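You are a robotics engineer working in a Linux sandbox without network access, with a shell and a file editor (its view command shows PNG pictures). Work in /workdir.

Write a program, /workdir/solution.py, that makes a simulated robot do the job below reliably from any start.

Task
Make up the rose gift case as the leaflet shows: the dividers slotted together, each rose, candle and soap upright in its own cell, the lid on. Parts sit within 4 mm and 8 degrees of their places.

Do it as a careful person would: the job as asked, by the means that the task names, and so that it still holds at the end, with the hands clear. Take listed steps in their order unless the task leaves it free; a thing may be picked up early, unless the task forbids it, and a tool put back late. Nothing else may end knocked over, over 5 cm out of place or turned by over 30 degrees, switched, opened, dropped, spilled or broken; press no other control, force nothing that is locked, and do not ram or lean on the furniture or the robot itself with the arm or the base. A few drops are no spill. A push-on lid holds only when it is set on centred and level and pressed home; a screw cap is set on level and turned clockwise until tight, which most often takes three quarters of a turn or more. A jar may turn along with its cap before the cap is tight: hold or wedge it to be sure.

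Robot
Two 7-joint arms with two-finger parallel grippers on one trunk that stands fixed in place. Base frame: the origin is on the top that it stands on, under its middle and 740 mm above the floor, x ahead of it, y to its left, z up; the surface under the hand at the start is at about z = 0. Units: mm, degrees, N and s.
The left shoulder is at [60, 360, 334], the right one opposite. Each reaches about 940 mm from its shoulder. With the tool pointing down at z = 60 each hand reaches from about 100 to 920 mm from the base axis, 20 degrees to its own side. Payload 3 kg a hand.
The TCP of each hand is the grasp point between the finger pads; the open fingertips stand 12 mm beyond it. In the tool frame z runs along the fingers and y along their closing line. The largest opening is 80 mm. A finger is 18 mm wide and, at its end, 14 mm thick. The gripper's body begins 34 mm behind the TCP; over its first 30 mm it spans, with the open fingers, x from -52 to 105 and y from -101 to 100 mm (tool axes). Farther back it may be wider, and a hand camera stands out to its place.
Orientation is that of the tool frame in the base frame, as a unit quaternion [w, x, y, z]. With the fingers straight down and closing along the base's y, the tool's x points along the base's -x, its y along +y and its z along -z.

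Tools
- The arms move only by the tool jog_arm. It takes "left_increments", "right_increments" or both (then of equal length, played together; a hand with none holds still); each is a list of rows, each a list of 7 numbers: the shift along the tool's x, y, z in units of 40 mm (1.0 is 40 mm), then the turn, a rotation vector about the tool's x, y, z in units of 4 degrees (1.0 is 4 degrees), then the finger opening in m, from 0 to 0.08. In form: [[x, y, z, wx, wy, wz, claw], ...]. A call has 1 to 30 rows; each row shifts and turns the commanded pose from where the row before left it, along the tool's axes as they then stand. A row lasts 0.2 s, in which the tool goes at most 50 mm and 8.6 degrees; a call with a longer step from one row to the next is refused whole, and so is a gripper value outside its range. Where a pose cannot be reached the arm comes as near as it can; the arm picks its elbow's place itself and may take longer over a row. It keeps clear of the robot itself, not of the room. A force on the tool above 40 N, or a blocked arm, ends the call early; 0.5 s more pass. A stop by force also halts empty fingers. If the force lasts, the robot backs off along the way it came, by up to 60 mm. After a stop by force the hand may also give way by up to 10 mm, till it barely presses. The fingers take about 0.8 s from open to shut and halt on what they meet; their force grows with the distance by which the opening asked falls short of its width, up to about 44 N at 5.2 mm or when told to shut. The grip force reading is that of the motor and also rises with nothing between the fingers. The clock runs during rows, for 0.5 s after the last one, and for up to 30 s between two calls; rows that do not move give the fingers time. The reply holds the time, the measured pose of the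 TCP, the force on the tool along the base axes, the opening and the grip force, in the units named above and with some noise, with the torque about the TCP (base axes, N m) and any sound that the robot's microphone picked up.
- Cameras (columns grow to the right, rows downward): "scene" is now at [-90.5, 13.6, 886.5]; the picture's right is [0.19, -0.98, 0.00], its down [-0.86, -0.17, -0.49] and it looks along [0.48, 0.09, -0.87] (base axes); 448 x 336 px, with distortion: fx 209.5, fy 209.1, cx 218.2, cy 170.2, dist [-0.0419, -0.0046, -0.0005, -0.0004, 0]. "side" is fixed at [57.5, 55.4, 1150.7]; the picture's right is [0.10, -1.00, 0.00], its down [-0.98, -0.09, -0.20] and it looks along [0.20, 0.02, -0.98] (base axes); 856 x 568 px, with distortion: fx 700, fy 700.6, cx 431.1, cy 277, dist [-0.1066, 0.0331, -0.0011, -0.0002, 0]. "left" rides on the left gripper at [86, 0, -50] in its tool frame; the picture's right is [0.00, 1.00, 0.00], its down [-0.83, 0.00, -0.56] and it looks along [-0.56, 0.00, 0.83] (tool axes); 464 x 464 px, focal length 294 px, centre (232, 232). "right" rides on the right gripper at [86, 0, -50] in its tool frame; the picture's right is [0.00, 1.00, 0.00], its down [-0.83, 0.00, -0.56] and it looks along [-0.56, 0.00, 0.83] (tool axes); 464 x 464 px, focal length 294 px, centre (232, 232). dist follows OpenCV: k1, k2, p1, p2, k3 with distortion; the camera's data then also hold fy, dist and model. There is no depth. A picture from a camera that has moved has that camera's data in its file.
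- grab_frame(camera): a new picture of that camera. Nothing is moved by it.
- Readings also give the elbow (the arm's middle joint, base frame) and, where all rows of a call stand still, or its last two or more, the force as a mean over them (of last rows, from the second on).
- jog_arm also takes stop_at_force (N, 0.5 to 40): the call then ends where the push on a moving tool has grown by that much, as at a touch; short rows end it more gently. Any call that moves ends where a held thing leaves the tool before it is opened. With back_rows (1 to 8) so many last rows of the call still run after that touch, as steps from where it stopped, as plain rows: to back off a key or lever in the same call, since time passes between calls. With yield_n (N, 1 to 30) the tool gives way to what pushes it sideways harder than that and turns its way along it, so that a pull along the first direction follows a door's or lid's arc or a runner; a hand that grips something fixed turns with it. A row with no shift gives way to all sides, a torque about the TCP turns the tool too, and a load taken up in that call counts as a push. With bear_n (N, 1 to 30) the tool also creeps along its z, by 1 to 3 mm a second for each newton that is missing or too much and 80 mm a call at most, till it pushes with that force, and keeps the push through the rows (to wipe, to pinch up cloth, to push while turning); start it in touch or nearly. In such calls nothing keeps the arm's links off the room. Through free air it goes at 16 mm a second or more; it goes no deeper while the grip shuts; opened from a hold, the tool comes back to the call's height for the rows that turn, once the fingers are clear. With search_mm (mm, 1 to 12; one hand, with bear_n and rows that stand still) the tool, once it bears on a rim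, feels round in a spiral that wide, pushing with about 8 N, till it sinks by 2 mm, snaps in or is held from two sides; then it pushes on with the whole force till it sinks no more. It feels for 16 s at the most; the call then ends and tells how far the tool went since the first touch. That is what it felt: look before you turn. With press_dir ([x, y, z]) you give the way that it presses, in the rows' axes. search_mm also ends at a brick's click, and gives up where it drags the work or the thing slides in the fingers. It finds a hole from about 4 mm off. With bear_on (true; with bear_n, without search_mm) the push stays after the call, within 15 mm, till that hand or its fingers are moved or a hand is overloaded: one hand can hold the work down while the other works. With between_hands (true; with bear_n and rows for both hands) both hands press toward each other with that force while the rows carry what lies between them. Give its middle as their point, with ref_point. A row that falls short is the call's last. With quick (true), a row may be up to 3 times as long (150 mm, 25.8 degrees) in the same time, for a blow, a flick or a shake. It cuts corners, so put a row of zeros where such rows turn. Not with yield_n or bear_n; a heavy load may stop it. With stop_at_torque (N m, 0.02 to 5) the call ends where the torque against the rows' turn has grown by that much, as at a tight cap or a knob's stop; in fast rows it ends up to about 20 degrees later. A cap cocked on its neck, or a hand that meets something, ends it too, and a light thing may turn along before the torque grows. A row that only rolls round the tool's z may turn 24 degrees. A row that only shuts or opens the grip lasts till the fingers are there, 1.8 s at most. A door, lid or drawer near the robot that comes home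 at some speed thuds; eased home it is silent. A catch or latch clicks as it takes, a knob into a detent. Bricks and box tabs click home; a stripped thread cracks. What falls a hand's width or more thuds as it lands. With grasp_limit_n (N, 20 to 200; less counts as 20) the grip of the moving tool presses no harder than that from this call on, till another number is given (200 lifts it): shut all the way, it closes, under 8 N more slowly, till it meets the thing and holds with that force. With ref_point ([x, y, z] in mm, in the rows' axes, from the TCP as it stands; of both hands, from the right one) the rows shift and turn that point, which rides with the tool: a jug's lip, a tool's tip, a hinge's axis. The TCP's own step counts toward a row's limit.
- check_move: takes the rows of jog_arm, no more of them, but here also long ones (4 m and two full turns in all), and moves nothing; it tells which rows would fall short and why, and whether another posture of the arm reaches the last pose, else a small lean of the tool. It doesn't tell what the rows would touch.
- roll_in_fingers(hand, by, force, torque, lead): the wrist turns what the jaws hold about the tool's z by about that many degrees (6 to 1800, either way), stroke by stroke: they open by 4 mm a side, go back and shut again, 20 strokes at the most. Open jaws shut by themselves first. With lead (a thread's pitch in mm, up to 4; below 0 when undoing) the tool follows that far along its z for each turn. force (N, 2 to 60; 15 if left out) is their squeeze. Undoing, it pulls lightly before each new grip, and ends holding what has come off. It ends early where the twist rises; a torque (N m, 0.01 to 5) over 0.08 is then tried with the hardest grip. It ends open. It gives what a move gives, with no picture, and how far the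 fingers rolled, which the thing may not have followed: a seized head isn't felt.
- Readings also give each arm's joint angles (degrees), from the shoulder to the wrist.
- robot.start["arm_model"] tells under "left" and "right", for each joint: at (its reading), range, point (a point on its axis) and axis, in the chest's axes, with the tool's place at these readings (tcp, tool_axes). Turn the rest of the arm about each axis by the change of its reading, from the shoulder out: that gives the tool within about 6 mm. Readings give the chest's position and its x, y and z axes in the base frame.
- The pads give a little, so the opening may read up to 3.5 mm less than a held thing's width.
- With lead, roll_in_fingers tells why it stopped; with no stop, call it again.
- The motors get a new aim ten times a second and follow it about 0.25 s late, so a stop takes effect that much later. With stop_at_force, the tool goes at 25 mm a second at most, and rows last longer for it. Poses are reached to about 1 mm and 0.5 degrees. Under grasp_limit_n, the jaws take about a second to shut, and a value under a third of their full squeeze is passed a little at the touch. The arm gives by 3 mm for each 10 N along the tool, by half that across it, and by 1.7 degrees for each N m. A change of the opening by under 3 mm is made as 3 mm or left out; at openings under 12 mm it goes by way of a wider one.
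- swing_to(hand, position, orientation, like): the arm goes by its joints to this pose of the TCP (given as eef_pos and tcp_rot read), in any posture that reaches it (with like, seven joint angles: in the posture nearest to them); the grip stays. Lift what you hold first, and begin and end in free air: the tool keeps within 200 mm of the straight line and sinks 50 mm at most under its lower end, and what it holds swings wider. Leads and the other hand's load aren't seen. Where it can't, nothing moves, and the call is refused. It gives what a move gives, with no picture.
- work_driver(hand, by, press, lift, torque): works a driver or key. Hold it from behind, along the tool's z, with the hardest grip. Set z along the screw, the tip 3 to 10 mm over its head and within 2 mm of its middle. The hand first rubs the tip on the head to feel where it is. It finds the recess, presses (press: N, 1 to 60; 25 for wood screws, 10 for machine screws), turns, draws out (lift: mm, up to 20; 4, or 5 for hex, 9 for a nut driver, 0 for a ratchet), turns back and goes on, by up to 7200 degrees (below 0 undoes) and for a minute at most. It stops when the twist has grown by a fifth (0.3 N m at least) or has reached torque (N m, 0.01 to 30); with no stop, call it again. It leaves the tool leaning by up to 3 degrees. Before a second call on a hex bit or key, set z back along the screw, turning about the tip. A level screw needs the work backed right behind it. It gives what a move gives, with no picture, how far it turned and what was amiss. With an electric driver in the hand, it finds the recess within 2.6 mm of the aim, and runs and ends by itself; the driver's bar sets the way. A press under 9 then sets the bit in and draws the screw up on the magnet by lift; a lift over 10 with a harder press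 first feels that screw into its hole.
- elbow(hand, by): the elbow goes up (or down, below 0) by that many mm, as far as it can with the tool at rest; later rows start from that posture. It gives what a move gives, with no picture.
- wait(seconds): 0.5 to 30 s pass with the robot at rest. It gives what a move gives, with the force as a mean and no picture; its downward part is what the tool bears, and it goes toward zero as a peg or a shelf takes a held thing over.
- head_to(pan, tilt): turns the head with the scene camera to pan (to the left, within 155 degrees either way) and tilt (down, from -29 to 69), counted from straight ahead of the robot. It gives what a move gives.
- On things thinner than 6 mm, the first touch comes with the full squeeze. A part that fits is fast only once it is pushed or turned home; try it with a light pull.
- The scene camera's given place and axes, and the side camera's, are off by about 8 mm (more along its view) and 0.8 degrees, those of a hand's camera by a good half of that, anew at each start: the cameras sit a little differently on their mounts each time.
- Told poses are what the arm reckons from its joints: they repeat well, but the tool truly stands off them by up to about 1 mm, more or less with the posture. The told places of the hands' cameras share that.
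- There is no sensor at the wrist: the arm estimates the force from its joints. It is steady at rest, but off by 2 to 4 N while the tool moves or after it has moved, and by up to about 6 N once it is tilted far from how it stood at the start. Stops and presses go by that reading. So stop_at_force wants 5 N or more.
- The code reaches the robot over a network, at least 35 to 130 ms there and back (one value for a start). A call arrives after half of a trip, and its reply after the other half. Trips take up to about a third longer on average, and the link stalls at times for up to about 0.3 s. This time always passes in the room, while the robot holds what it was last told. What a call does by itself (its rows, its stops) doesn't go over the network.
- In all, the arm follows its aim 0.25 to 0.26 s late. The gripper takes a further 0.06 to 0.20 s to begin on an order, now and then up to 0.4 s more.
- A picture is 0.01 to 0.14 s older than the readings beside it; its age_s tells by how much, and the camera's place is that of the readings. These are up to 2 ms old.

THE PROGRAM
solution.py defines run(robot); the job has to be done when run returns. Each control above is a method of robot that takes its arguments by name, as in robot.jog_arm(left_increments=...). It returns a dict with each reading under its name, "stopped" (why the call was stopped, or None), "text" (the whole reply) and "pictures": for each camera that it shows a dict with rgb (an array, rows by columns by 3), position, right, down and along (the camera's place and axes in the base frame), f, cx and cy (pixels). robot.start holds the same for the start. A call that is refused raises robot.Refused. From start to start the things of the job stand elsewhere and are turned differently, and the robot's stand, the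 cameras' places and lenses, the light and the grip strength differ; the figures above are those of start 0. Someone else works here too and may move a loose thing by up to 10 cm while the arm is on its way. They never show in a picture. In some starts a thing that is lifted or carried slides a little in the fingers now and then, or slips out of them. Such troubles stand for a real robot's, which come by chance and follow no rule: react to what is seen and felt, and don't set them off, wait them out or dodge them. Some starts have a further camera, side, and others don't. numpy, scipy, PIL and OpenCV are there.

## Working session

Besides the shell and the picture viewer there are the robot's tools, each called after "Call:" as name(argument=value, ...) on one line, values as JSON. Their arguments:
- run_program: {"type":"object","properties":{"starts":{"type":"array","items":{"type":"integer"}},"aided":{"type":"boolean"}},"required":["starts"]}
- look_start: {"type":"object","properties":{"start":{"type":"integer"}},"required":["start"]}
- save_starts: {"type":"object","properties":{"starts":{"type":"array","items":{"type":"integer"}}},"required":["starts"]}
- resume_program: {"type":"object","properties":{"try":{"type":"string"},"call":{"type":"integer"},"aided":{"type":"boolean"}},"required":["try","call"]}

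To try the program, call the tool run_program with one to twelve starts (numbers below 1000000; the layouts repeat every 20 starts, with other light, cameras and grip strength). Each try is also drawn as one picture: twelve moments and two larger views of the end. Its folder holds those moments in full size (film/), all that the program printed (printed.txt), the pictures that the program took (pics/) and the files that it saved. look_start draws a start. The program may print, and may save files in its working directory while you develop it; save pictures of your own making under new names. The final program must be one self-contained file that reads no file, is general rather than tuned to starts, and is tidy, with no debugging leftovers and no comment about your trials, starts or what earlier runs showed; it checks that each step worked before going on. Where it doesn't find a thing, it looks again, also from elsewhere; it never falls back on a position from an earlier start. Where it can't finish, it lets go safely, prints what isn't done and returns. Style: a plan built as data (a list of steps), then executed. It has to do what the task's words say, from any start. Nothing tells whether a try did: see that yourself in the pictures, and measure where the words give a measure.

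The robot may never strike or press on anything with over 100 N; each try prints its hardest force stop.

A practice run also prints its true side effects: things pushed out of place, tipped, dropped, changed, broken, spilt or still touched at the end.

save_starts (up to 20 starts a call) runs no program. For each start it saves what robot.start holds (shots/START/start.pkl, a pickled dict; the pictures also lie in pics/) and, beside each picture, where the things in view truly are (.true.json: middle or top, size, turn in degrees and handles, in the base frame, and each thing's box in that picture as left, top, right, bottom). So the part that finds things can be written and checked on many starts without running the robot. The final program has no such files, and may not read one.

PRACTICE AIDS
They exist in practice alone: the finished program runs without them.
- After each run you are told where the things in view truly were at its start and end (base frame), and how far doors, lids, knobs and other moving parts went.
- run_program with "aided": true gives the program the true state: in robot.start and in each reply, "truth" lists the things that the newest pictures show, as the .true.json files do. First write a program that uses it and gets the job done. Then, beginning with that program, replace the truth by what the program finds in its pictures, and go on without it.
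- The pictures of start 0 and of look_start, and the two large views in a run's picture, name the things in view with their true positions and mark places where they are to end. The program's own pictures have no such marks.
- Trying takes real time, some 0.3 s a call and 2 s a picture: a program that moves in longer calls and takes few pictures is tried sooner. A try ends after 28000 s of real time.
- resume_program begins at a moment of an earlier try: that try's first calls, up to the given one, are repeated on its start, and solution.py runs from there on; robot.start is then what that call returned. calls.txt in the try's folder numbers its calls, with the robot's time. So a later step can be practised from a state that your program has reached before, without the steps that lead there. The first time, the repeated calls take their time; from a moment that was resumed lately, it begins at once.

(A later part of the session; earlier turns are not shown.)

```bash
cd /workdir && cat src/b_motion.py
```

```text
# ---------------------------------------------------------------- moving an arm

ROW_SECONDS, ROW_SHIFT, ROW_TURN, ROWS_A_CALL = 0.2, 40.0, 4.0, 30
NO_POINTS, NO_BALLS, NO_BOXES = np.zeros((0, 3)), np.zeros((0, 4)), np.zeros((0, 2, 3))


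class Stopped(Trouble):
    """The robot ended a move early."""


class Touched(Stopped):
    """The robot ended a move at a force."""


class Lost(Stopped):
    """What the hand held has slipped out of it."""


@dataclass
class Option:
    """One way to do something: poses to pass in straight moves, and how good that is."""
    score: float
    way: list
    thing: object = None  # what is picked up there,
    hold: np.ndarray = None  # the tool's pose in that thing's frame,
    spin: float = 0.0  # and by how much the thing is turned on its place
    posture: np.ndarray = None


def best_first(options):
    return sorted(options, key=lambda option: -option.score)


class Clutter:
    """What an arm has to keep clear of: some points, and the sides of the box that it has to stay in."""

    def __init__(self, points, room):
        self.points, self.room = points, room
        self.tree = cKDTree(points)

    def gaps_to_room(self, points):
        return np.minimum(points - self.room[0], self.room[1] - points).min(-1)

    def gap_to_boxes(self, tool, boxes, enough=30.0):
        ends = carry(tool, box_corners(boxes))
        near = self.points[((self.points > ends.min(0) - enough) & (self.points < ends.max(0) + enough)).all(1)]
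        return box_gaps(boxes, carry(inverse(tool), near)).min(initial=min(enough, self.gaps_to_room(ends).min()))

    def let_through(self, options, opening, gap):
        """Those options that leave the hand a gap, the best first; more room counts in their favour."""
        boxes, passed = np.vstack([HAND_BOXES, finger_boxes(opening)]), []
        for option in options:
            room = min(self.gap_to_boxes(tool, boxes) for tool in option.way)
            if room >= gap:
                passed.append(replace(option, score=option.score + 2 * min(room, 10)))
        return best_first(passed)

    def gaps_to_balls(self, middles, radii):
        gaps = np.minimum(self.gaps_to_room(middles), self.tree.query(middles, distance_upper_bound=130)[0])
        return (gaps - radii).min(-1)


class Arm:
    """One arm with its hand: what it last read, where it is told to be, and how it gets elsewhere."""

    def __init__(self, robot, name):
        self.robot, self.name = robot, name
        self.chain = Chain(robot.start['arm_model'][name], robot.start['chest position'])
        self.side = np.sign(self.chain.shoulder[1])
        self.neighbour = NO_BALLS  # the other arm, where it rests
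        self.load = NO_BOXES
        self.lens, self.cast = np.zeros(6), np.zeros(2)
        self.random = np.random.default_rng(0)
        self.read(robot.start)
        self.aim, self.opening = self.tool, min(self.width, 80.0)

    def read(self, reply):
        w, x, y, z = reply[self.name + '_tcp_rot']
        self.tool = pose(reply[self.name + '_eef_pos'], Rotation.from_quat([x, y, z, w]).as_matrix())
        self.posture = np.array(reply[self.name + '_joint angles'], float)
        self.width = reply[self.name + '_width']
        self.force = np.array(reply[self.name + '_force'], float)

    def take_in(self, reply):
        """Reads the reply to a move, and raises if the move was cut short."""
        self.read(reply)
        why = reply['stopped']
        if why:
            self.aim = self.tool
            kind = Lost if 'left the' in why else Touched if 'force' in why or 'touch' in why else Stopped
            raise kind(f'the {self.name} arm {why}')

    def look(self):
        """A picture from the hand's camera, once the arm has come to rest."""
        self.read(self.robot.wait(seconds=0.5))
        return View(self.robot.grab_frame(camera=self.name)['pictures'][self.name], self)

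    def boxes(self, opening=None):
        return np.vstack([HAND_BOXES, finger_boxes(self.width if opening is None else opening), self.load])

    def body(self):
        """The whole arm as balls, for the other one to keep clear of."""
        links = as_balls(self.chain.balls(*self.chain.frames(self.posture))[0], BALL_RADIUS)
        hand = [(0, -65, -75), (0, 0, -75), (0, 65, -75), (75, 0, -75), (0, -30, -20), (0, 30, -20)]
        return np.vstack([links, as_balls(carry(self.tool, hand), 55)])

    # ---- clearance

    def own_gaps(self, postures, clutter):
        """For each posture, the least gap of the links from anything and of the hand from the robot."""
        rots, origins = self.chain.frames(postures)
        middles = self.chain.balls(rots, origins)
        inner, outer, moving = BALL_LINK <= 2, BALL_LINK >= 5, BALL_LINK >= 2
        gaps = (norm(middles[:, inner, None] - middles[:, None, outer])
                - BALL_RADIUS[inner, None] - BALL_RADIUS[outer]).min((1, 2))
        foreign = np.vstack([self.neighbour, MAST])
        gaps = np.minimum(gaps, (norm(middles[:, moving, None] - foreign[:, :3])
                                 - BALL_RADIUS[moving, None] - foreign[:, 3]).min((1, 2)) - 10)
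        gaps = np.minimum(gaps, clutter.gaps_to_balls(middles[:, moving], BALL_RADIUS[moving]) - 5)
        foreign = np.vstack([foreign, COLUMNS])
        around = np.concatenate([middles[:, inner], np.tile(foreign[:, :3], (len(middles), 1, 1))], 1)
        local = np.einsum('nbi,nij->nbj', around - origins[:, -1:], rots[:, -1])
        hand = box_gaps(np.vstack([HAND_BOXES[1:], finger_boxes(80)[[0, 3]], self.load]), local)
        gaps = np.minimum(gaps, (hand - np.r_[BALL_RADIUS[inner], foreign[:, 3]]).min(1))
        forearm = np.einsum('nbi,nij->nbj', middles[:, BALL_LINK == 5] - origins[:, -1:], rots[:, -1])
        return np.minimum(gaps, (box_gaps(HAND_BOXES[2:4], forearm) - BALL_RADIUS[BALL_LINK == 5]).min(1) + 15)

    def ease(self, postures, clutter):
        """How comfortable each posture is, by its gaps and by the room left in the joints; under 0 is unfit."""
        gaps, room = self.own_gaps(postures, clutter), self.chain.room_in_joints(postures)
        return np.minimum(np.minimum(gaps, 45), 3 * (room - 2))

    def is_clear(self, postures, clutter, margin):
        """Whether a way keeps a margin; near its ends it need not be wider than it is there."""
        own = self.own_gaps(postures, clutter)
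        if own.min() < min(10, own[0] - 2, own[-1] - 2):
            return False
        rots, origins = self.chain.frames(postures)
        boxes = self.boxes()
        gaps = np.array([clutter.gap_to_boxes(pose(origin, rot), boxes)
                         for origin, rot in zip(origins[:, -1], rots[:, -1])])
        return gaps.min() >= min(margin, gaps[0] - 2, gaps[-1] - 2)

    # ---- straight moves

    def rows(self, goals, speed, turn_speed=38.0):
        """Rows of jog_arm from the present aim through some poses, slowing down at the last."""
        rows, at = [], self.aim
        for goal in goals:
            distance, angle = difference(at, goal)
            count = int(np.ceil(max(distance / speed, angle / turn_speed) / ROW_SECONDS + 1e-6))
            shares = list(np.arange(1, count + 1) / count)
            if goal is goals[-1] and max(distance / 10, angle / 3) > count:
                shares.insert(-1, 1 - 0.2 / count)
            origin = at
            for share in shares:
                to = between(origin, goal, share)
                step = inverse(at) @ to
                rows.append([*step[:3, 3] / ROW_SHIFT, *rotation_vector(step[:3, :3]) / ROW_TURN,
                             self.opening / 1000])
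                at = to
        return [[float(value) for value in row] for row in rows]

    def jog(self, rows, **options):
        for first in range(0, len(rows), ROWS_A_CALL):
            reply = self.robot.jog_arm(**{self.name + '_increments': rows[first:first + ROWS_A_CALL]}, **options)
            self.take_in(reply)

    def move(self, *goals, speed=120.0, **options):
        """Takes the tool through some poses in straight lines."""
        self.jog(self.rows(goals, speed), **options)
        distance, angle = difference(self.tool, goals[-1])
        self.aim = goals[-1]
        if distance > 6 or angle > 3:
            self.aim = self.tool
            raise Trouble(f'the {self.name} arm fell short by {distance:.0f} mm and {angle:.0f} degrees')

    def settle(self, goal, within=0.45):
        """Corrects the aim until the tool stands at a pose as exactly as it will."""
        for _ in range(3):
            distance, angle = difference(self.tool, goal)
            if distance < within and angle < within / 2:
                break
            self.move(goal @ inverse(self.tool) @ self.aim, speed=40.0)

    def feel(self, by, force, speed=20.0):
        """Shifts the tool until it touches something; returns how much of the way was left."""
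        goal = shifted(self.tool, by)
        try:
            self.move(shifted(self.aim, by), speed=speed, stop_at_force=force)
        except Touched:
            return (goal[:3, 3] - self.tool[:3, 3]) @ unit(by)
        return 0.0

    def can_move(self, *goals):
        rows = self.rows(goals, speed=2000.0, turn_speed=400.0)
        reply = self.robot.check_move(**{self.name + '_increments': rows})
        return 'fall short' not in reply['text']

    def grip(self, opening, **options):
        self.opening = float(np.clip(opening, 0, 80))
        self.jog([[0.0] * 6 + [self.opening / 1000]] * 2, **options)

    def trace(self, posture, goals):
        """The postures that straight moves through some poses would pass, or None."""
        tools, at = [], self.chain.tool(posture)
        for goal in goals:
            distance, angle = difference(at, goal)
            count = int(max(distance / 25, angle / 8)) + 1
            tools += [between(at, goal, (k + 1) / count) for k in range(count)]
            at = goal
        return self.chain.follow(posture, tools)

    # ---- swings

    def joint_line(self, start, end):
        return np.linspace(start, end, int(np.abs(end - start).max() / 4) + 2)

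    def route(self, goal, clutter, margin):
        """Postures to pass on the way to a posture, or None."""
        start = self.posture

        def clear(*stops):
            line = np.vstack([self.joint_line(a, b) for a, b in zip(stops, stops[1:])])
            return self.is_clear(line, clutter, margin)

        if clear(start, goal):
            return [goal]
        lifted = []
        for posture in (start, goal):
            way = self.trace(posture, [shifted(self.chain.tool(posture), 90 * UP)])
            lifted.append(posture if way is None else way[-1])
        if clear(start, *lifted, goal):
            return lifted + [goal]
        for spread in np.repeat([10, 20, 35, 50], 25):
            via = (lifted[0] + lifted[1]) / 2 + self.random.normal(0, spread, 7)
            via = np.clip(via, self.chain.low + 10, self.chain.high - 10)
            if self.own_gaps(via, clutter)[0] > 25 and self.chain.tool(via)[2, 3] > 120:
                for stops in ([via], [lifted[0], via, lifted[1]]):
                    if clear(start, *stops, goal):
                        return stops + [goal]
        return None

    def swing(self, stops):
        """Goes through some postures, in pieces short enough to leave the robot no other way to choose.

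        Returns whether the robot took them all."""
        for stop in stops:
            line = self.joint_line(self.posture, stop)
            points = self.chain.frames(line)[1][:, -1]
            first = 0
            while first < len(line) - 1 and np.abs(line[-1] - line[first]).max() > 1:
                last = first + 1
                while last < len(line) - 1 and last - first < 40 and self.is_direct(points[first:last + 2]):
                    last += 1
                while not self.swing_once(line[last]):
                    last = (first + last) // 2
                    if last == first:
                        return False
                first = last
        return True

    @staticmethod
    def is_direct(points):
        chord = np.linspace(points[0], points[-1], len(points))
        return norm(points - chord).max() < 130 and points[:, 2].min() > chord[:, 2].min() - 25

    def swing_once(self, posture):
        goal = self.chain.tool(posture)
        x, y, z, w = Rotation.from_matrix(goal[:3, :3]).as_quat()
        try:
            reply = self.robot.swing_to(hand=self.name, position=goal[:3, 3].tolist(), like=posture.tolist(),
                                        orientation=[float(w), float(x), float(y), float(z)])
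        except self.robot.Refused:
            LOG('  ## from', self.posture.round(), self.tool[:3, 3].round(), 'to', posture.round(), goal[:3, 3].round())
            return False
        self.take_in(reply)
        self.aim = self.tool
        return True

    # ---- getting somewhere

    def stances(self, way, clutter):
        """Postures at the first of some poses from which straight moves get through the rest.

        Returns pairs of a score and a posture, the best first."""
        postures = self.chain.postures(way[-1])
        if not len(postures):
            return []
        ease = self.ease(postures, clutter)
        change = np.abs(postures - self.posture) @ [1, 1, 1, 1, 1, 1, 0.4]
        scores = np.where(ease > 0, ease - 0.03 * change - 0.04 * np.abs(postures[:, [2, 4]]).sum(1), -np.inf)
        found, tried = [], []
        for k in np.argsort(-scores):
            if len(tried) == 4 or not np.isfinite(scores[k]):
                break
            if any(np.abs(postures[k] - other).max() < 25 for other in tried):
                continue
            tried.append(postures[k])
            back = self.trace(postures[k], way[::-1])
            least = -1 if back is None else self.ease(back, clutter).min()
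            if least > 0:
                found.append((scores[k] + min(least - ease[k], 0) - max(20 - least, 0), back[-1]))
        return sorted(found, key=lambda pair: -pair[0])

    def glides(self, posture, way, clutter, margin):
        """Clear routes in straight moves from a posture to a way and through it: their ease and their stops."""
        here, goal = self.chain.tool(posture), way[0]
        heights = max(here[2, 3], goal[2, 3]) + np.array([0, 30, 70])
        leads = [[]] + [[shifted(end, (z - end[2, 3]) * UP) for end in (here, goal)] for z in heights]
        leads.append([self.clear_of_shoulder(between(here, goal, 0.5), heights[1])])
        present = self.ease(posture[None], clutter)[0]
        for lead in leads:
            there = self.trace(posture, lead + [goal])
            rest = None if there is None else self.trace(there[-1], way)
            if rest is not None and self.is_clear(np.vstack([posture, there]), clutter, margin):
                on_the_way, at_the_end = self.ease(there, clutter).min(), self.ease(rest, clutter).min()
                yield at_the_end if on_the_way > present - 3 else min(on_the_way, at_the_end), lead

    def clear_of_shoulder(self, tool, z):
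        """A pose moved to a height, and outward to where the arm is not folded."""
        outward = (tool[:3, 3] - self.chain.shoulder) * (1, 1, 0)
        return shifted(tool, unit(outward) * max(380 - norm(outward), 0) + (z - tool[2, 3]) * UP)

    def glide(self, way, clutter, margin, least):
        """Goes to the first pose of a way in straight moves, if that leaves the arm fit for the rest."""
        for ease, lead in self.glides(self.posture, way, clutter, margin):
            if ease >= least and self.can_move(*lead, *way):
                self.move(*lead, way[0], speed=130 if len(self.load) else 200)
                return True
        return False

    def reach(self, way, clutter, margin=15.0):
        """Goes to the first of some poses, in a posture from which the rest can follow in straight moves.

        Returns whether it found a way there."""
        for unfold in (True, False):
            distance, angle = difference(self.aim, way[0])
            if len(self.load) or distance < 250 and angle < 50:
                if self.glide(way, clutter, margin, least=5 if len(self.load) else 18):
                    return True
            for _, posture in self.stances(way, clutter):
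                stops = self.route(posture, clutter, margin)
                if stops and self.swing(stops) and (len(way) == 1 or self.can_move(*way)):
                    return True
            if self.glide(way, clutter, margin, least=1):
                return True
            if not (unfold and self.glide([self.clear_of_shoulder(self.aim, self.aim[2, 3] + 60)], clutter, 5, -10)):
                return False

    def reach_any(self, options, clutter):
        """Goes to the start of the first option that it finds a way to, and returns that option."""
        for option in options:
            if self.reach(option.way, clutter):
                return option
        raise Trouble(f'the {self.name} arm finds no way')

    def swerve(self, tool):
        """By how much a pose has the camera face away from straight out."""
        return wrap(bearing(-tool[:3, 0]) - bearing(tool[:3, 3] - self.chain.shoulder))

    def rank(self, options, clutter, count=5):
        """The first few of some options that the arm can follow, scored anew, with the postures to begin in."""
        ranked = []
        for option in options:
            stances = self.stances(option.way, clutter)
            if stances:
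                ranked.append(replace(option, score=option.score + stances[0][0], posture=stances[0][1]))
            if len(ranked) == count:
                break
        return best_first(ranked)

    def rank_onward(self, posture, options, clutter, count=4):
        """As `rank`, but favouring what straight moves from a posture lead to."""
        ranked = []
        for option in self.rank(options, clutter, count):
            ease = next(self.glides(posture, option.way, clutter, 10), (-1,))[0]
            ranked.append(replace(option, score=option.score + (ease if ease > 5 else -40)))
        return best_first(ranked)

    def go_look(self, eye, target, clutter, swerve):
        """A picture of a place from some point, with the hand turned about `swerve` from straight out; or None."""
        ahead = bearing(np.subtract(target, self.chain.shoulder)) + swerve
        options = [Option(-0.2 * abs(off) - 0.05 * abs(wrap(ahead + off - bearing(-self.tool[:3, 0]))),
                          [facing(eye, target, ahead + off)]) for off in range(-180, 180, 30)]
        for option in self.rank(clutter.let_through(options, self.width, 18), clutter, count=3):
            if self.reach(option.way, clutter):
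                return self.look()
        return None
```

```bash
cd /workdir && cat src/c_parts.py
```

```text
# ---------------------------------------------------------------- the parts
# Each part's frame stands in the middle of its foot, with x along its length.

MAT_TOP = 8.0
CASE_INSIDE, CASE_RIM, CASE_FOOT = (90.0, 81.0), (97.2, 88.2), (104.0, 95.0)
CASE_TOP, CASE_FLOOR = 31.0, 5.5
CELL = np.array([61.0, 55.0])
DIVIDERS = {'long divider': 93.0, 'short divider': 84.0}  # half lengths
DIVIDER_HEIGHT, DIVIDER_THICKNESS = 26.0, 3.0
DIVIDER_END = np.array([(-1.3, 0), (0, 3), (0, 23), (-1.3, 26)])  # the corners of an end, along and up
HOLDER_PLACE = 55.0  # a loose divider stands in two blocks, this far from its middle
LID_SIDES, LID_FRAME, LID_TOP = (103.0, 94.0), (101.7, 92.7), 57.0
KNOB_RADIUS, KNOB_TOP = 11.0, 80.0
LEAFLET_HALF, LEAFLET_TOP, LEAFLET_LEAN = 210.0, 265.0, 0.55
ROSE = [(0, 13.3), (11, 15.5), (22, 18.5), (30, 19.6), (36, 19.2), (40.5, 17.4), (43, 14)]
PROFILES = {  # heights and radii of the round parts
    'red rose': np.array(ROSE), 'white rose': np.array(ROSE), 'candle': np.array([(0, 18.2), (38.5, 19.3)]),
    'soap': np.array([(0, 18.5), (2, 20.4), (26, 21.3), (33, 19.7), (38, 15.5)])}
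WAIST = 20.0  # about half the height of each of them


def ground_near(z):
    """The height of a mat or of the table, whichever a foot that is seen at some height stands on."""
    return MAT_TOP if z > 4.5 else 0.0


def circle_points(radius, z, count):
    return carry(pose(z * UP), turn(2, np.arange(count) * 360 / count)[:, :, 0] * radius)


def surface_points(kind):
    """Points that cover a part closely enough for no finger to fit between them."""
    if kind in PROFILES:
        heights, radii = PROFILES[kind].T
        rings = [circle_points(np.interp(z, heights, radii), z, 14) for z in np.linspace(0, heights[-1], 6)]
        return np.vstack(rings + [circle_points(7, z, 4) for z in heights[[0, -1]]])
    if kind in DIVIDERS:
        return np.vstack([ring_points((DIVIDERS[kind], DIVIDER_THICKNESS / 2), z, 7)
                          for z in np.linspace(0, DIVIDER_HEIGHT, 3)])
    if kind == 'holder':
        return np.vstack([sheet_points((12, 7), 9, 5) + (x, 0, 0) for x in (-HOLDER_PLACE, HOLDER_PLACE)])
    if kind == 'case':
        return np.vstack([ring_points(CASE_INSIDE, CASE_TOP, 7), ring_points(CASE_RIM, CASE_TOP, 7),
                          ring_points(CASE_FOOT, 14, 7), sheet_points(CASE_INSIDE, CASE_FLOOR, 12)])
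    if kind == 'lid':
        return np.vstack([sheet_points(LID_SIDES, LID_TOP, 11), circle_points(KNOB_RADIUS, KNOB_TOP, 8)]
                         + [ring_points(LID_SIDES, z, 11) for z in np.linspace(0, LID_TOP, 6)])
    return np.vstack([line_points((z * LEAFLET_LEAN, -LEAFLET_HALF, z), (z * LEAFLET_LEAN, LEAFLET_HALF, z), 13)
                      for z in np.linspace(0, LEAFLET_TOP, 24)])


@dataclass(eq=False)
class Thing:
    kind: str
    frame: np.ndarray
    step: object = None  # the step for which it was set in the case

    def middle(self):
        height = WAIST if self.kind in PROFILES else DIVIDER_HEIGHT / 2 if self.kind in DIVIDERS else 0
        return carry(self.frame, height * UP)

    def points(self):
        return carry(self.frame, surface_points(self.kind))

    def solids(self):
        """Convex pieces, each given by points, that cover the thing."""
        if self.kind != 'case':
            return [self.points()]
        rings = [corners(CASE_INSIDE, CASE_FLOOR), corners(CASE_INSIDE, CASE_TOP), corners(CASE_RIM, CASE_TOP),
                 corners(CASE_FOOT, 14), corners(CASE_FOOT, 0)]
        return [carry(self.frame, np.vstack([ring[[k - 1, k]] for ring in rings])) for k in range(4)]
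```

```bash
cd /workdir && sed -n 1,290p src/d_vision.py
```

```text
# ---------------------------------------------------------------- pictures

TINTS = {  # 100 log(red / green) and 100 log(blue / green), which shade does not change
    'wood': (17, -27), 'mat': (21, -16), 'wax': (4, -14), 'white': (0, -2), 'slate': (-3, 10),
    'purple': (23, 43), 'red': (70, 10), 'green': (-30, -45), 'gold': (25, -60)}
BODY_TINTS = {'red rose': ('red',), 'white rose': ('white', 'wax'), 'candle': ('wax', 'white'), 'soap': ('purple',),
              **dict.fromkeys(DIVIDERS, ('wood',))}
FOOT_TINTS = {'red rose': ('green',), 'white rose': ('green',), 'candle': ('gold',), 'soap': (),
              **dict.fromkeys(DIVIDERS, ())}


def blurred(picture):
    return cv2.GaussianBlur(picture['rgb'].astype(np.float32), (0, 0), 0.7)


def tint_of(rgb):
    return 100 * np.log((rgb[..., ::2] + 4) / (rgb[..., 1:2] + 4))


def sample(image, pixels):
    """The values of an image at some pixels, 0 outside it."""
    grid = np.ascontiguousarray(pixels, np.float32)
    grid = grid.reshape(len(grid), -1, 2)
    return cv2.remap(image, grid, None, cv2.INTER_LINEAR).reshape(pixels.shape[:-1] + image.shape[2:])


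def edge_field(image, faint=0.04):
    """For each pixel, twice the angle of the slope there, as a complex number whose size is near 1 at a clear edge."""
    down, across = np.gradient(image, axis=(0, 1))
    slopes = (across + 1j * down) ** 2
    return slopes.sum(2) / (np.abs(slopes).sum(2) + faint ** 2)


class View:
    """A picture from the camera on a hand."""

    def __init__(self, picture, arm):
        self.arm, self.tool, self.width = arm, arm.tool, arm.width
        self.told = pose(picture['position'], np.array([picture[axis] for axis in ('right', 'down', 'along')]).T)
        self.focal, self.centre = picture['f'], np.array([picture['cx'], picture['cy']]) - 0.5
        self.rgb = blurred(picture)
        self.blue = self.rgb[..., 2].copy()
        self.gold = 30 * (np.sqrt(self.rgb[..., 1] + 4) - np.sqrt(self.blue + 4))
        self.tint = tint_of(self.rgb)
        self.refresh()

    def refresh(self):
        """Applies what is known of the camera's true place and colour cast."""
        self.camera = self.told @ small_pose(self.arm.lens)
        self.eye = self.camera[:3, 3]
        gaps = norm(self.tint[..., None, :] - np.float32(self.arm.cast + np.array(list(TINTS.values()))))
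        self.labels = gaps.argmin(-1).astype(np.uint8)
        fingers = self.covered([carry(self.tool, box_corners([box])) for box in finger_boxes(self.width)], 8)
        self.free = 1 - fingers

    def align(self, seen, true):
        """Shifts the camera so that what it shows at one pose comes to lie at another."""
        self.camera = true @ inverse(seen) @ self.camera
        self.eye = self.camera[:3, 3]

    def pixels(self, points):
        """Pixels of points that are given in the camera's frame."""
        return self.centre + self.focal * points[..., :2] / np.maximum(points[..., 2:], 1.0)

    def project(self, points):
        return self.pixels(carry(inverse(self.camera), points))

    def covered(self, solids, margin):
        """The pixels that some convex solids, given by their points, cover."""
        mask = np.zeros(self.blue.shape, np.uint8)
        for solid in solids:
            hull = cv2.convexHull(self.project(solid).clip(-4000, 4000).astype(np.int32))
            cv2.fillConvexPoly(mask, hull, 1)
            cv2.polylines(mask, [hull], True, 1, 2 * margin + 1)
        return mask.astype(np.float32)

    def clear_of(self, solids):
        """The pixels that show neither the fingers nor some solids."""
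        return self.free * (1 - self.covered(solids, 2))

    def mask(self, *tints):
        return np.float32([name in tints for name in TINTS])[self.labels]

    def shows(self, points):
        points = np.atleast_2d(points)
        return (sample(self.free, self.project(points)) > 0.99) & self.overlooks(points)

    def overlooks(self, points):
        """Whether some points are near enough, or seen steeply enough, to tell what stands there."""
        sights = self.eye - points
        return norm(sights[..., :2]) < np.maximum(1.15 * sights[..., 2], 250)


def colour_cast(views):
    """How far a camera shifts the tints, judged by the table top."""
    tints, cast = np.vstack([view.tint[::4, ::4].reshape(-1, 2) for view in views]), np.zeros(2)
    for _ in range(6):
        offsets = np.vstack([tints - TINTS['wood'], tints - TINTS['mat']])
        cast = np.median(offsets[norm(offsets - cast) < 6], axis=0)
    return cast


class Chart:
    """A grid over the table, onto which pictures are laid."""

    def __init__(self, step, low=(90.0, -800.0), high=(720.0, 800.0)):
        self.step = step
        self.places = np.stack(np.meshgrid(*(np.arange(a, b, step) for a, b in zip(low, high)), indexing='ij'), -1)

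    def lay(self, views, image_of, z, hidden=()):
        """The mean of some images over a level plane, and where any of them shows it past some solids."""
        points = np.dstack([self.places, np.full(self.places.shape[:2], z)])
        total, count = np.zeros((2,) + points.shape[:2], np.float32)
        for view in views:
            pixels = view.project(points)
            weight = sample(view.clear_of(hidden), pixels) * view.overlooks(points)
            total += weight * sample(image_of(view), pixels)
            count += weight
        return total / np.maximum(count, 1e-3), np.minimum(count, 1)

    def mean_over(self, layer, points):
        """For each place, the mean of a layer over some points laid out around that place."""
        cells = np.round(points[:, :2] / self.step).astype(int)
        reach = np.abs(cells).max(0)
        kernel = np.zeros(2 * reach + 1, np.float32)
        np.add.at(kernel, tuple((cells + reach).T), 1 / len(points))
        return cv2.filter2D(layer, -1, kernel, borderType=cv2.BORDER_CONSTANT)

    def best_places(self, rate, yaws, count=1, apart=25.0):
        """The level frames that rate highest, with their ratings; `rate` gives a layer for each rotation."""
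        ratings = np.array([rate(turn(2, yaw)) for yaw in yaws])
        best, found = ratings.max(0), []
        for _ in range(count):
            cell = np.unravel_index(best.argmax(), best.shape)
            found.append((best[cell], pose([*self.places[cell], 0], turn(2, yaws[ratings[:, *cell].argmax()]))))
            best[norm(self.places - self.places[cell]) < apart] = -np.inf
        return found


# ---------------------------------------------------------------- fitting parts with straight edges

ROUNDED = -1.0


def make_marks(points, along, outward, style=0.0):
    """Points on an edge of a part, each with the edge's direction and the way to its darker side.

    With a width as `style` they lie on a bright line instead; a ROUNDED edge is sharp only as a skyline."""
    points = np.atleast_2d(points)
    return np.c_[points, np.tile([*along, *outward, style], (len(points), 1))]


def rectangle_marks(half, z, sign=1, style=0.0):
    ends = corners(half, z)
    return np.vstack([make_marks(line_points(a, b, 4)[2:-2], unit(b - a), sign * np.cross(unit(b - a), UP), style)
                      for a, b in zip(np.roll(ends, 1, axis=0), ends)])


def match_marks(view, image, free, seen, marks, reach):
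    """Searches an image across each mark; `seen` is the part's pose in the camera's frame.

    Returns which marks are in sight, which of them were found, where, and their normals."""
    points, along, outward, style = np.split(marks, [3, 6, 9], axis=1)
    local = carry(seen, points)
    pixels = view.pixels(local)
    normals = unit(view.pixels(carry(seen, points + 0.5 * along)) - pixels)[:, ::-1] * [1, -1]
    normals[np.sum((view.pixels(carry(seen, points + 0.5 * outward)) - pixels) * normals, 1) < 0] *= -1
    offsets = np.arange(-reach, reach + 0.1, 0.25)

    def profile(shift):
        return sample(image, pixels[:, None] + (offsets + shift)[..., None] * normals[:, None])

    half = np.maximum(style * view.focal / np.maximum(local[:, 2:], 30) / 2, 1.0)
    crest = (profile(1 - half) + profile(half - 1) - profile(-1 - half) - profile(half + 1)) / 2
    strength = np.where(style > 0, crest, profile(-1.0) - profile(1.0))
    best = strength.argmax(1)
    middle = np.clip(best, 1, len(offsets) - 2)
    before, peak, after = (strength[np.arange(len(best)), middle + k] for k in (-1, 0, 1))
    shifts = offsets[middle] + 0.125 * (before - after) / np.minimum(before - 2 * peak + after, -1e-6)
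    shown = (local[:, 2] > 20) & (sample(free, pixels + np.array([-4, 4])[:, None, None] * normals).min(0) > 0.99)
    shown &= (style[:, 0] != ROUNDED) | (np.sum(outward @ seen[:3, :3].T * unit(local), 1) > 0.25)
    return shown, shown & (best == middle) & (peak > 6), pixels + shifts[:, None] * normals, normals


@dataclass
class Fit:
    values: np.ndarray
    shown: np.ndarray  # for each view and mark, whether the mark is in sight
    met: np.ndarray  # and whether it lies on an edge

    def shares(self):
        return self.met.sum(1) / np.maximum(self.shown.sum(1), 1)


def fit_marks(views, channel, marks, seen, spread, reaches, hidden=()):
    """Fits some values, which start at 0 and may be off by `spread`, so that marks lie on the edges seen.

    `seen(values, view)` is the part's pose in that view's camera frame."""
    values, spread = np.zeros(len(spread)), np.array(spread, float)
    frees = [view.clear_of(hidden) for view in views]

    def errors(x):
        return [np.sum((view.pixels(carry(seen(x, view), marks[:, :3])) - pixels) * normals, 1)
                for view, (_, _, pixels, normals) in zip(views, matches)]

    for reach in reaches:
        matches = [match_marks(view, getattr(view, channel), free, seen(values, view), marks, reach)
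                   for view, free in zip(views, frees)]
        used = np.concatenate([match[1] for match in matches])
        for _ in range(4):
            error = np.concatenate(errors(values))
            slopes = np.array([np.concatenate(errors(values + 0.01 * axis)) - error
                               for axis in np.eye(len(values))]) / 0.01
            weighted = slopes * used / (1 + (error / (0.25 * reach + 0.2)) ** 2)
            values = values - np.linalg.solve(weighted @ slopes.T + np.diag(spread ** -2.0),
                                              weighted @ error + values * spread ** -2.0)
    return Fit(values, np.array([match[0] for match in matches]),
               np.array([match[1] for match in matches]) & (np.abs(errors(values)) < 1.5))


def level_change(values):
    """A pose from a shift in x and y and a turn about z."""
    return pose([values[0], values[1], 0], turn(2, values[2]))


CASE_MARKS = np.vstack([rectangle_marks(np.add(CASE_RIM, 0.3), CASE_TOP, style=ROUNDED),
                        rectangle_marks(np.subtract(CASE_INSIDE, 0.3), CASE_TOP, -1)])
LID_MARKS = np.vstack([rectangle_marks(LID_FRAME, z, style=2.5) for z in (3.2, LID_TOP - 1.8)])


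def spot_case(views):
    """Where the case about is, by its white rim."""
    chart = Chart(3.0)
    blue, _ = chart.lay(views, lambda view: view.blue / (cv2.blur(view.blue, (41, 41)) + 10), CASE_TOP)
    inside, rim, outside = (ring_points(np.add(CASE_INSIDE, grown), 0, 2) for grown in (-9, 3.5, 13))

    def rate(rot):
        return 3 * chart.mean_over(blue, rim @ rot.T) - chart.mean_over(blue, np.vstack([inside, outside, outside])
                                                                         @ rot.T) * 3

    return chart.best_places(rate, np.arange(0, 180, 3))[0][1]


def both_ways(frame):
    """A frame and the same turned by a quarter, as a rough look may mistake a box's length for its width."""
    return [frame, frame @ pose(rot=turn(2, 90))]


def fit_level(views, marks, frame, spread, reaches, hidden=()):
    """Shifts and turns a part in its own plane until its marks lie on the edges seen."""
    fit = fit_marks(views, 'blue', marks, lambda x, view: inverse(view.camera) @ frame @ level_change(x),
                    spread, reaches, hidden)
    return frame @ level_change(fit.values), fit


def fit_free(views, channel, marks, frame, spread, reaches, hidden=()):
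    """As `fit_level`, but in all six ways that a part can move."""
    fit = fit_marks(views, channel, marks, lambda x, view: inverse(view.camera) @ frame @ small_pose(x),
                    spread, reaches, hidden)
    return frame @ small_pose(fit.values), fit


def best_fit(results):
    """Of some results that each end in a fit, the one with the most marks met."""
    return max(results, key=lambda result: result[-1].met.sum())


def refit_case(view, frame, hidden):
    """Where one close picture shows the case, or None if that is not within a few mm of a frame."""
    found, fit = fit_free([view], 'blue', CASE_MARKS, frame, [20, 20, 0.3, 0.1, 0.1, 10], (8, 4, 3, 3), hidden)
    along = np.abs(CASE_MARKS[:, 3]) > 0.5
    share = min(fit.met[0, sides].sum() / (fit.shown[0, sides].sum() + 8) for sides in (along, ~along))
    LOG('case', fit.values, share)
    return found if share > 0.5 and difference(found, frame)[0] < 6 else None


def fit_lens(views, frame):
    """Fits the case's place together with the error of the camera's mounting."""
    lens = views[0].arm.lens

    def seen(x, view):
        return inverse(view.told @ small_pose(lens + x[3:])) @ frame @ level_change(x)

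    fit = fit_marks(views, 'blue', CASE_MARKS, seen, [20, 20, 10, 6, 6, 10, 1, 1, 1], (14, 10, 7, 5, 3, 2, 2))
    return frame @ level_change(fit.values), lens + fit.values[3:], fit


def spot_leaflet(views):
```

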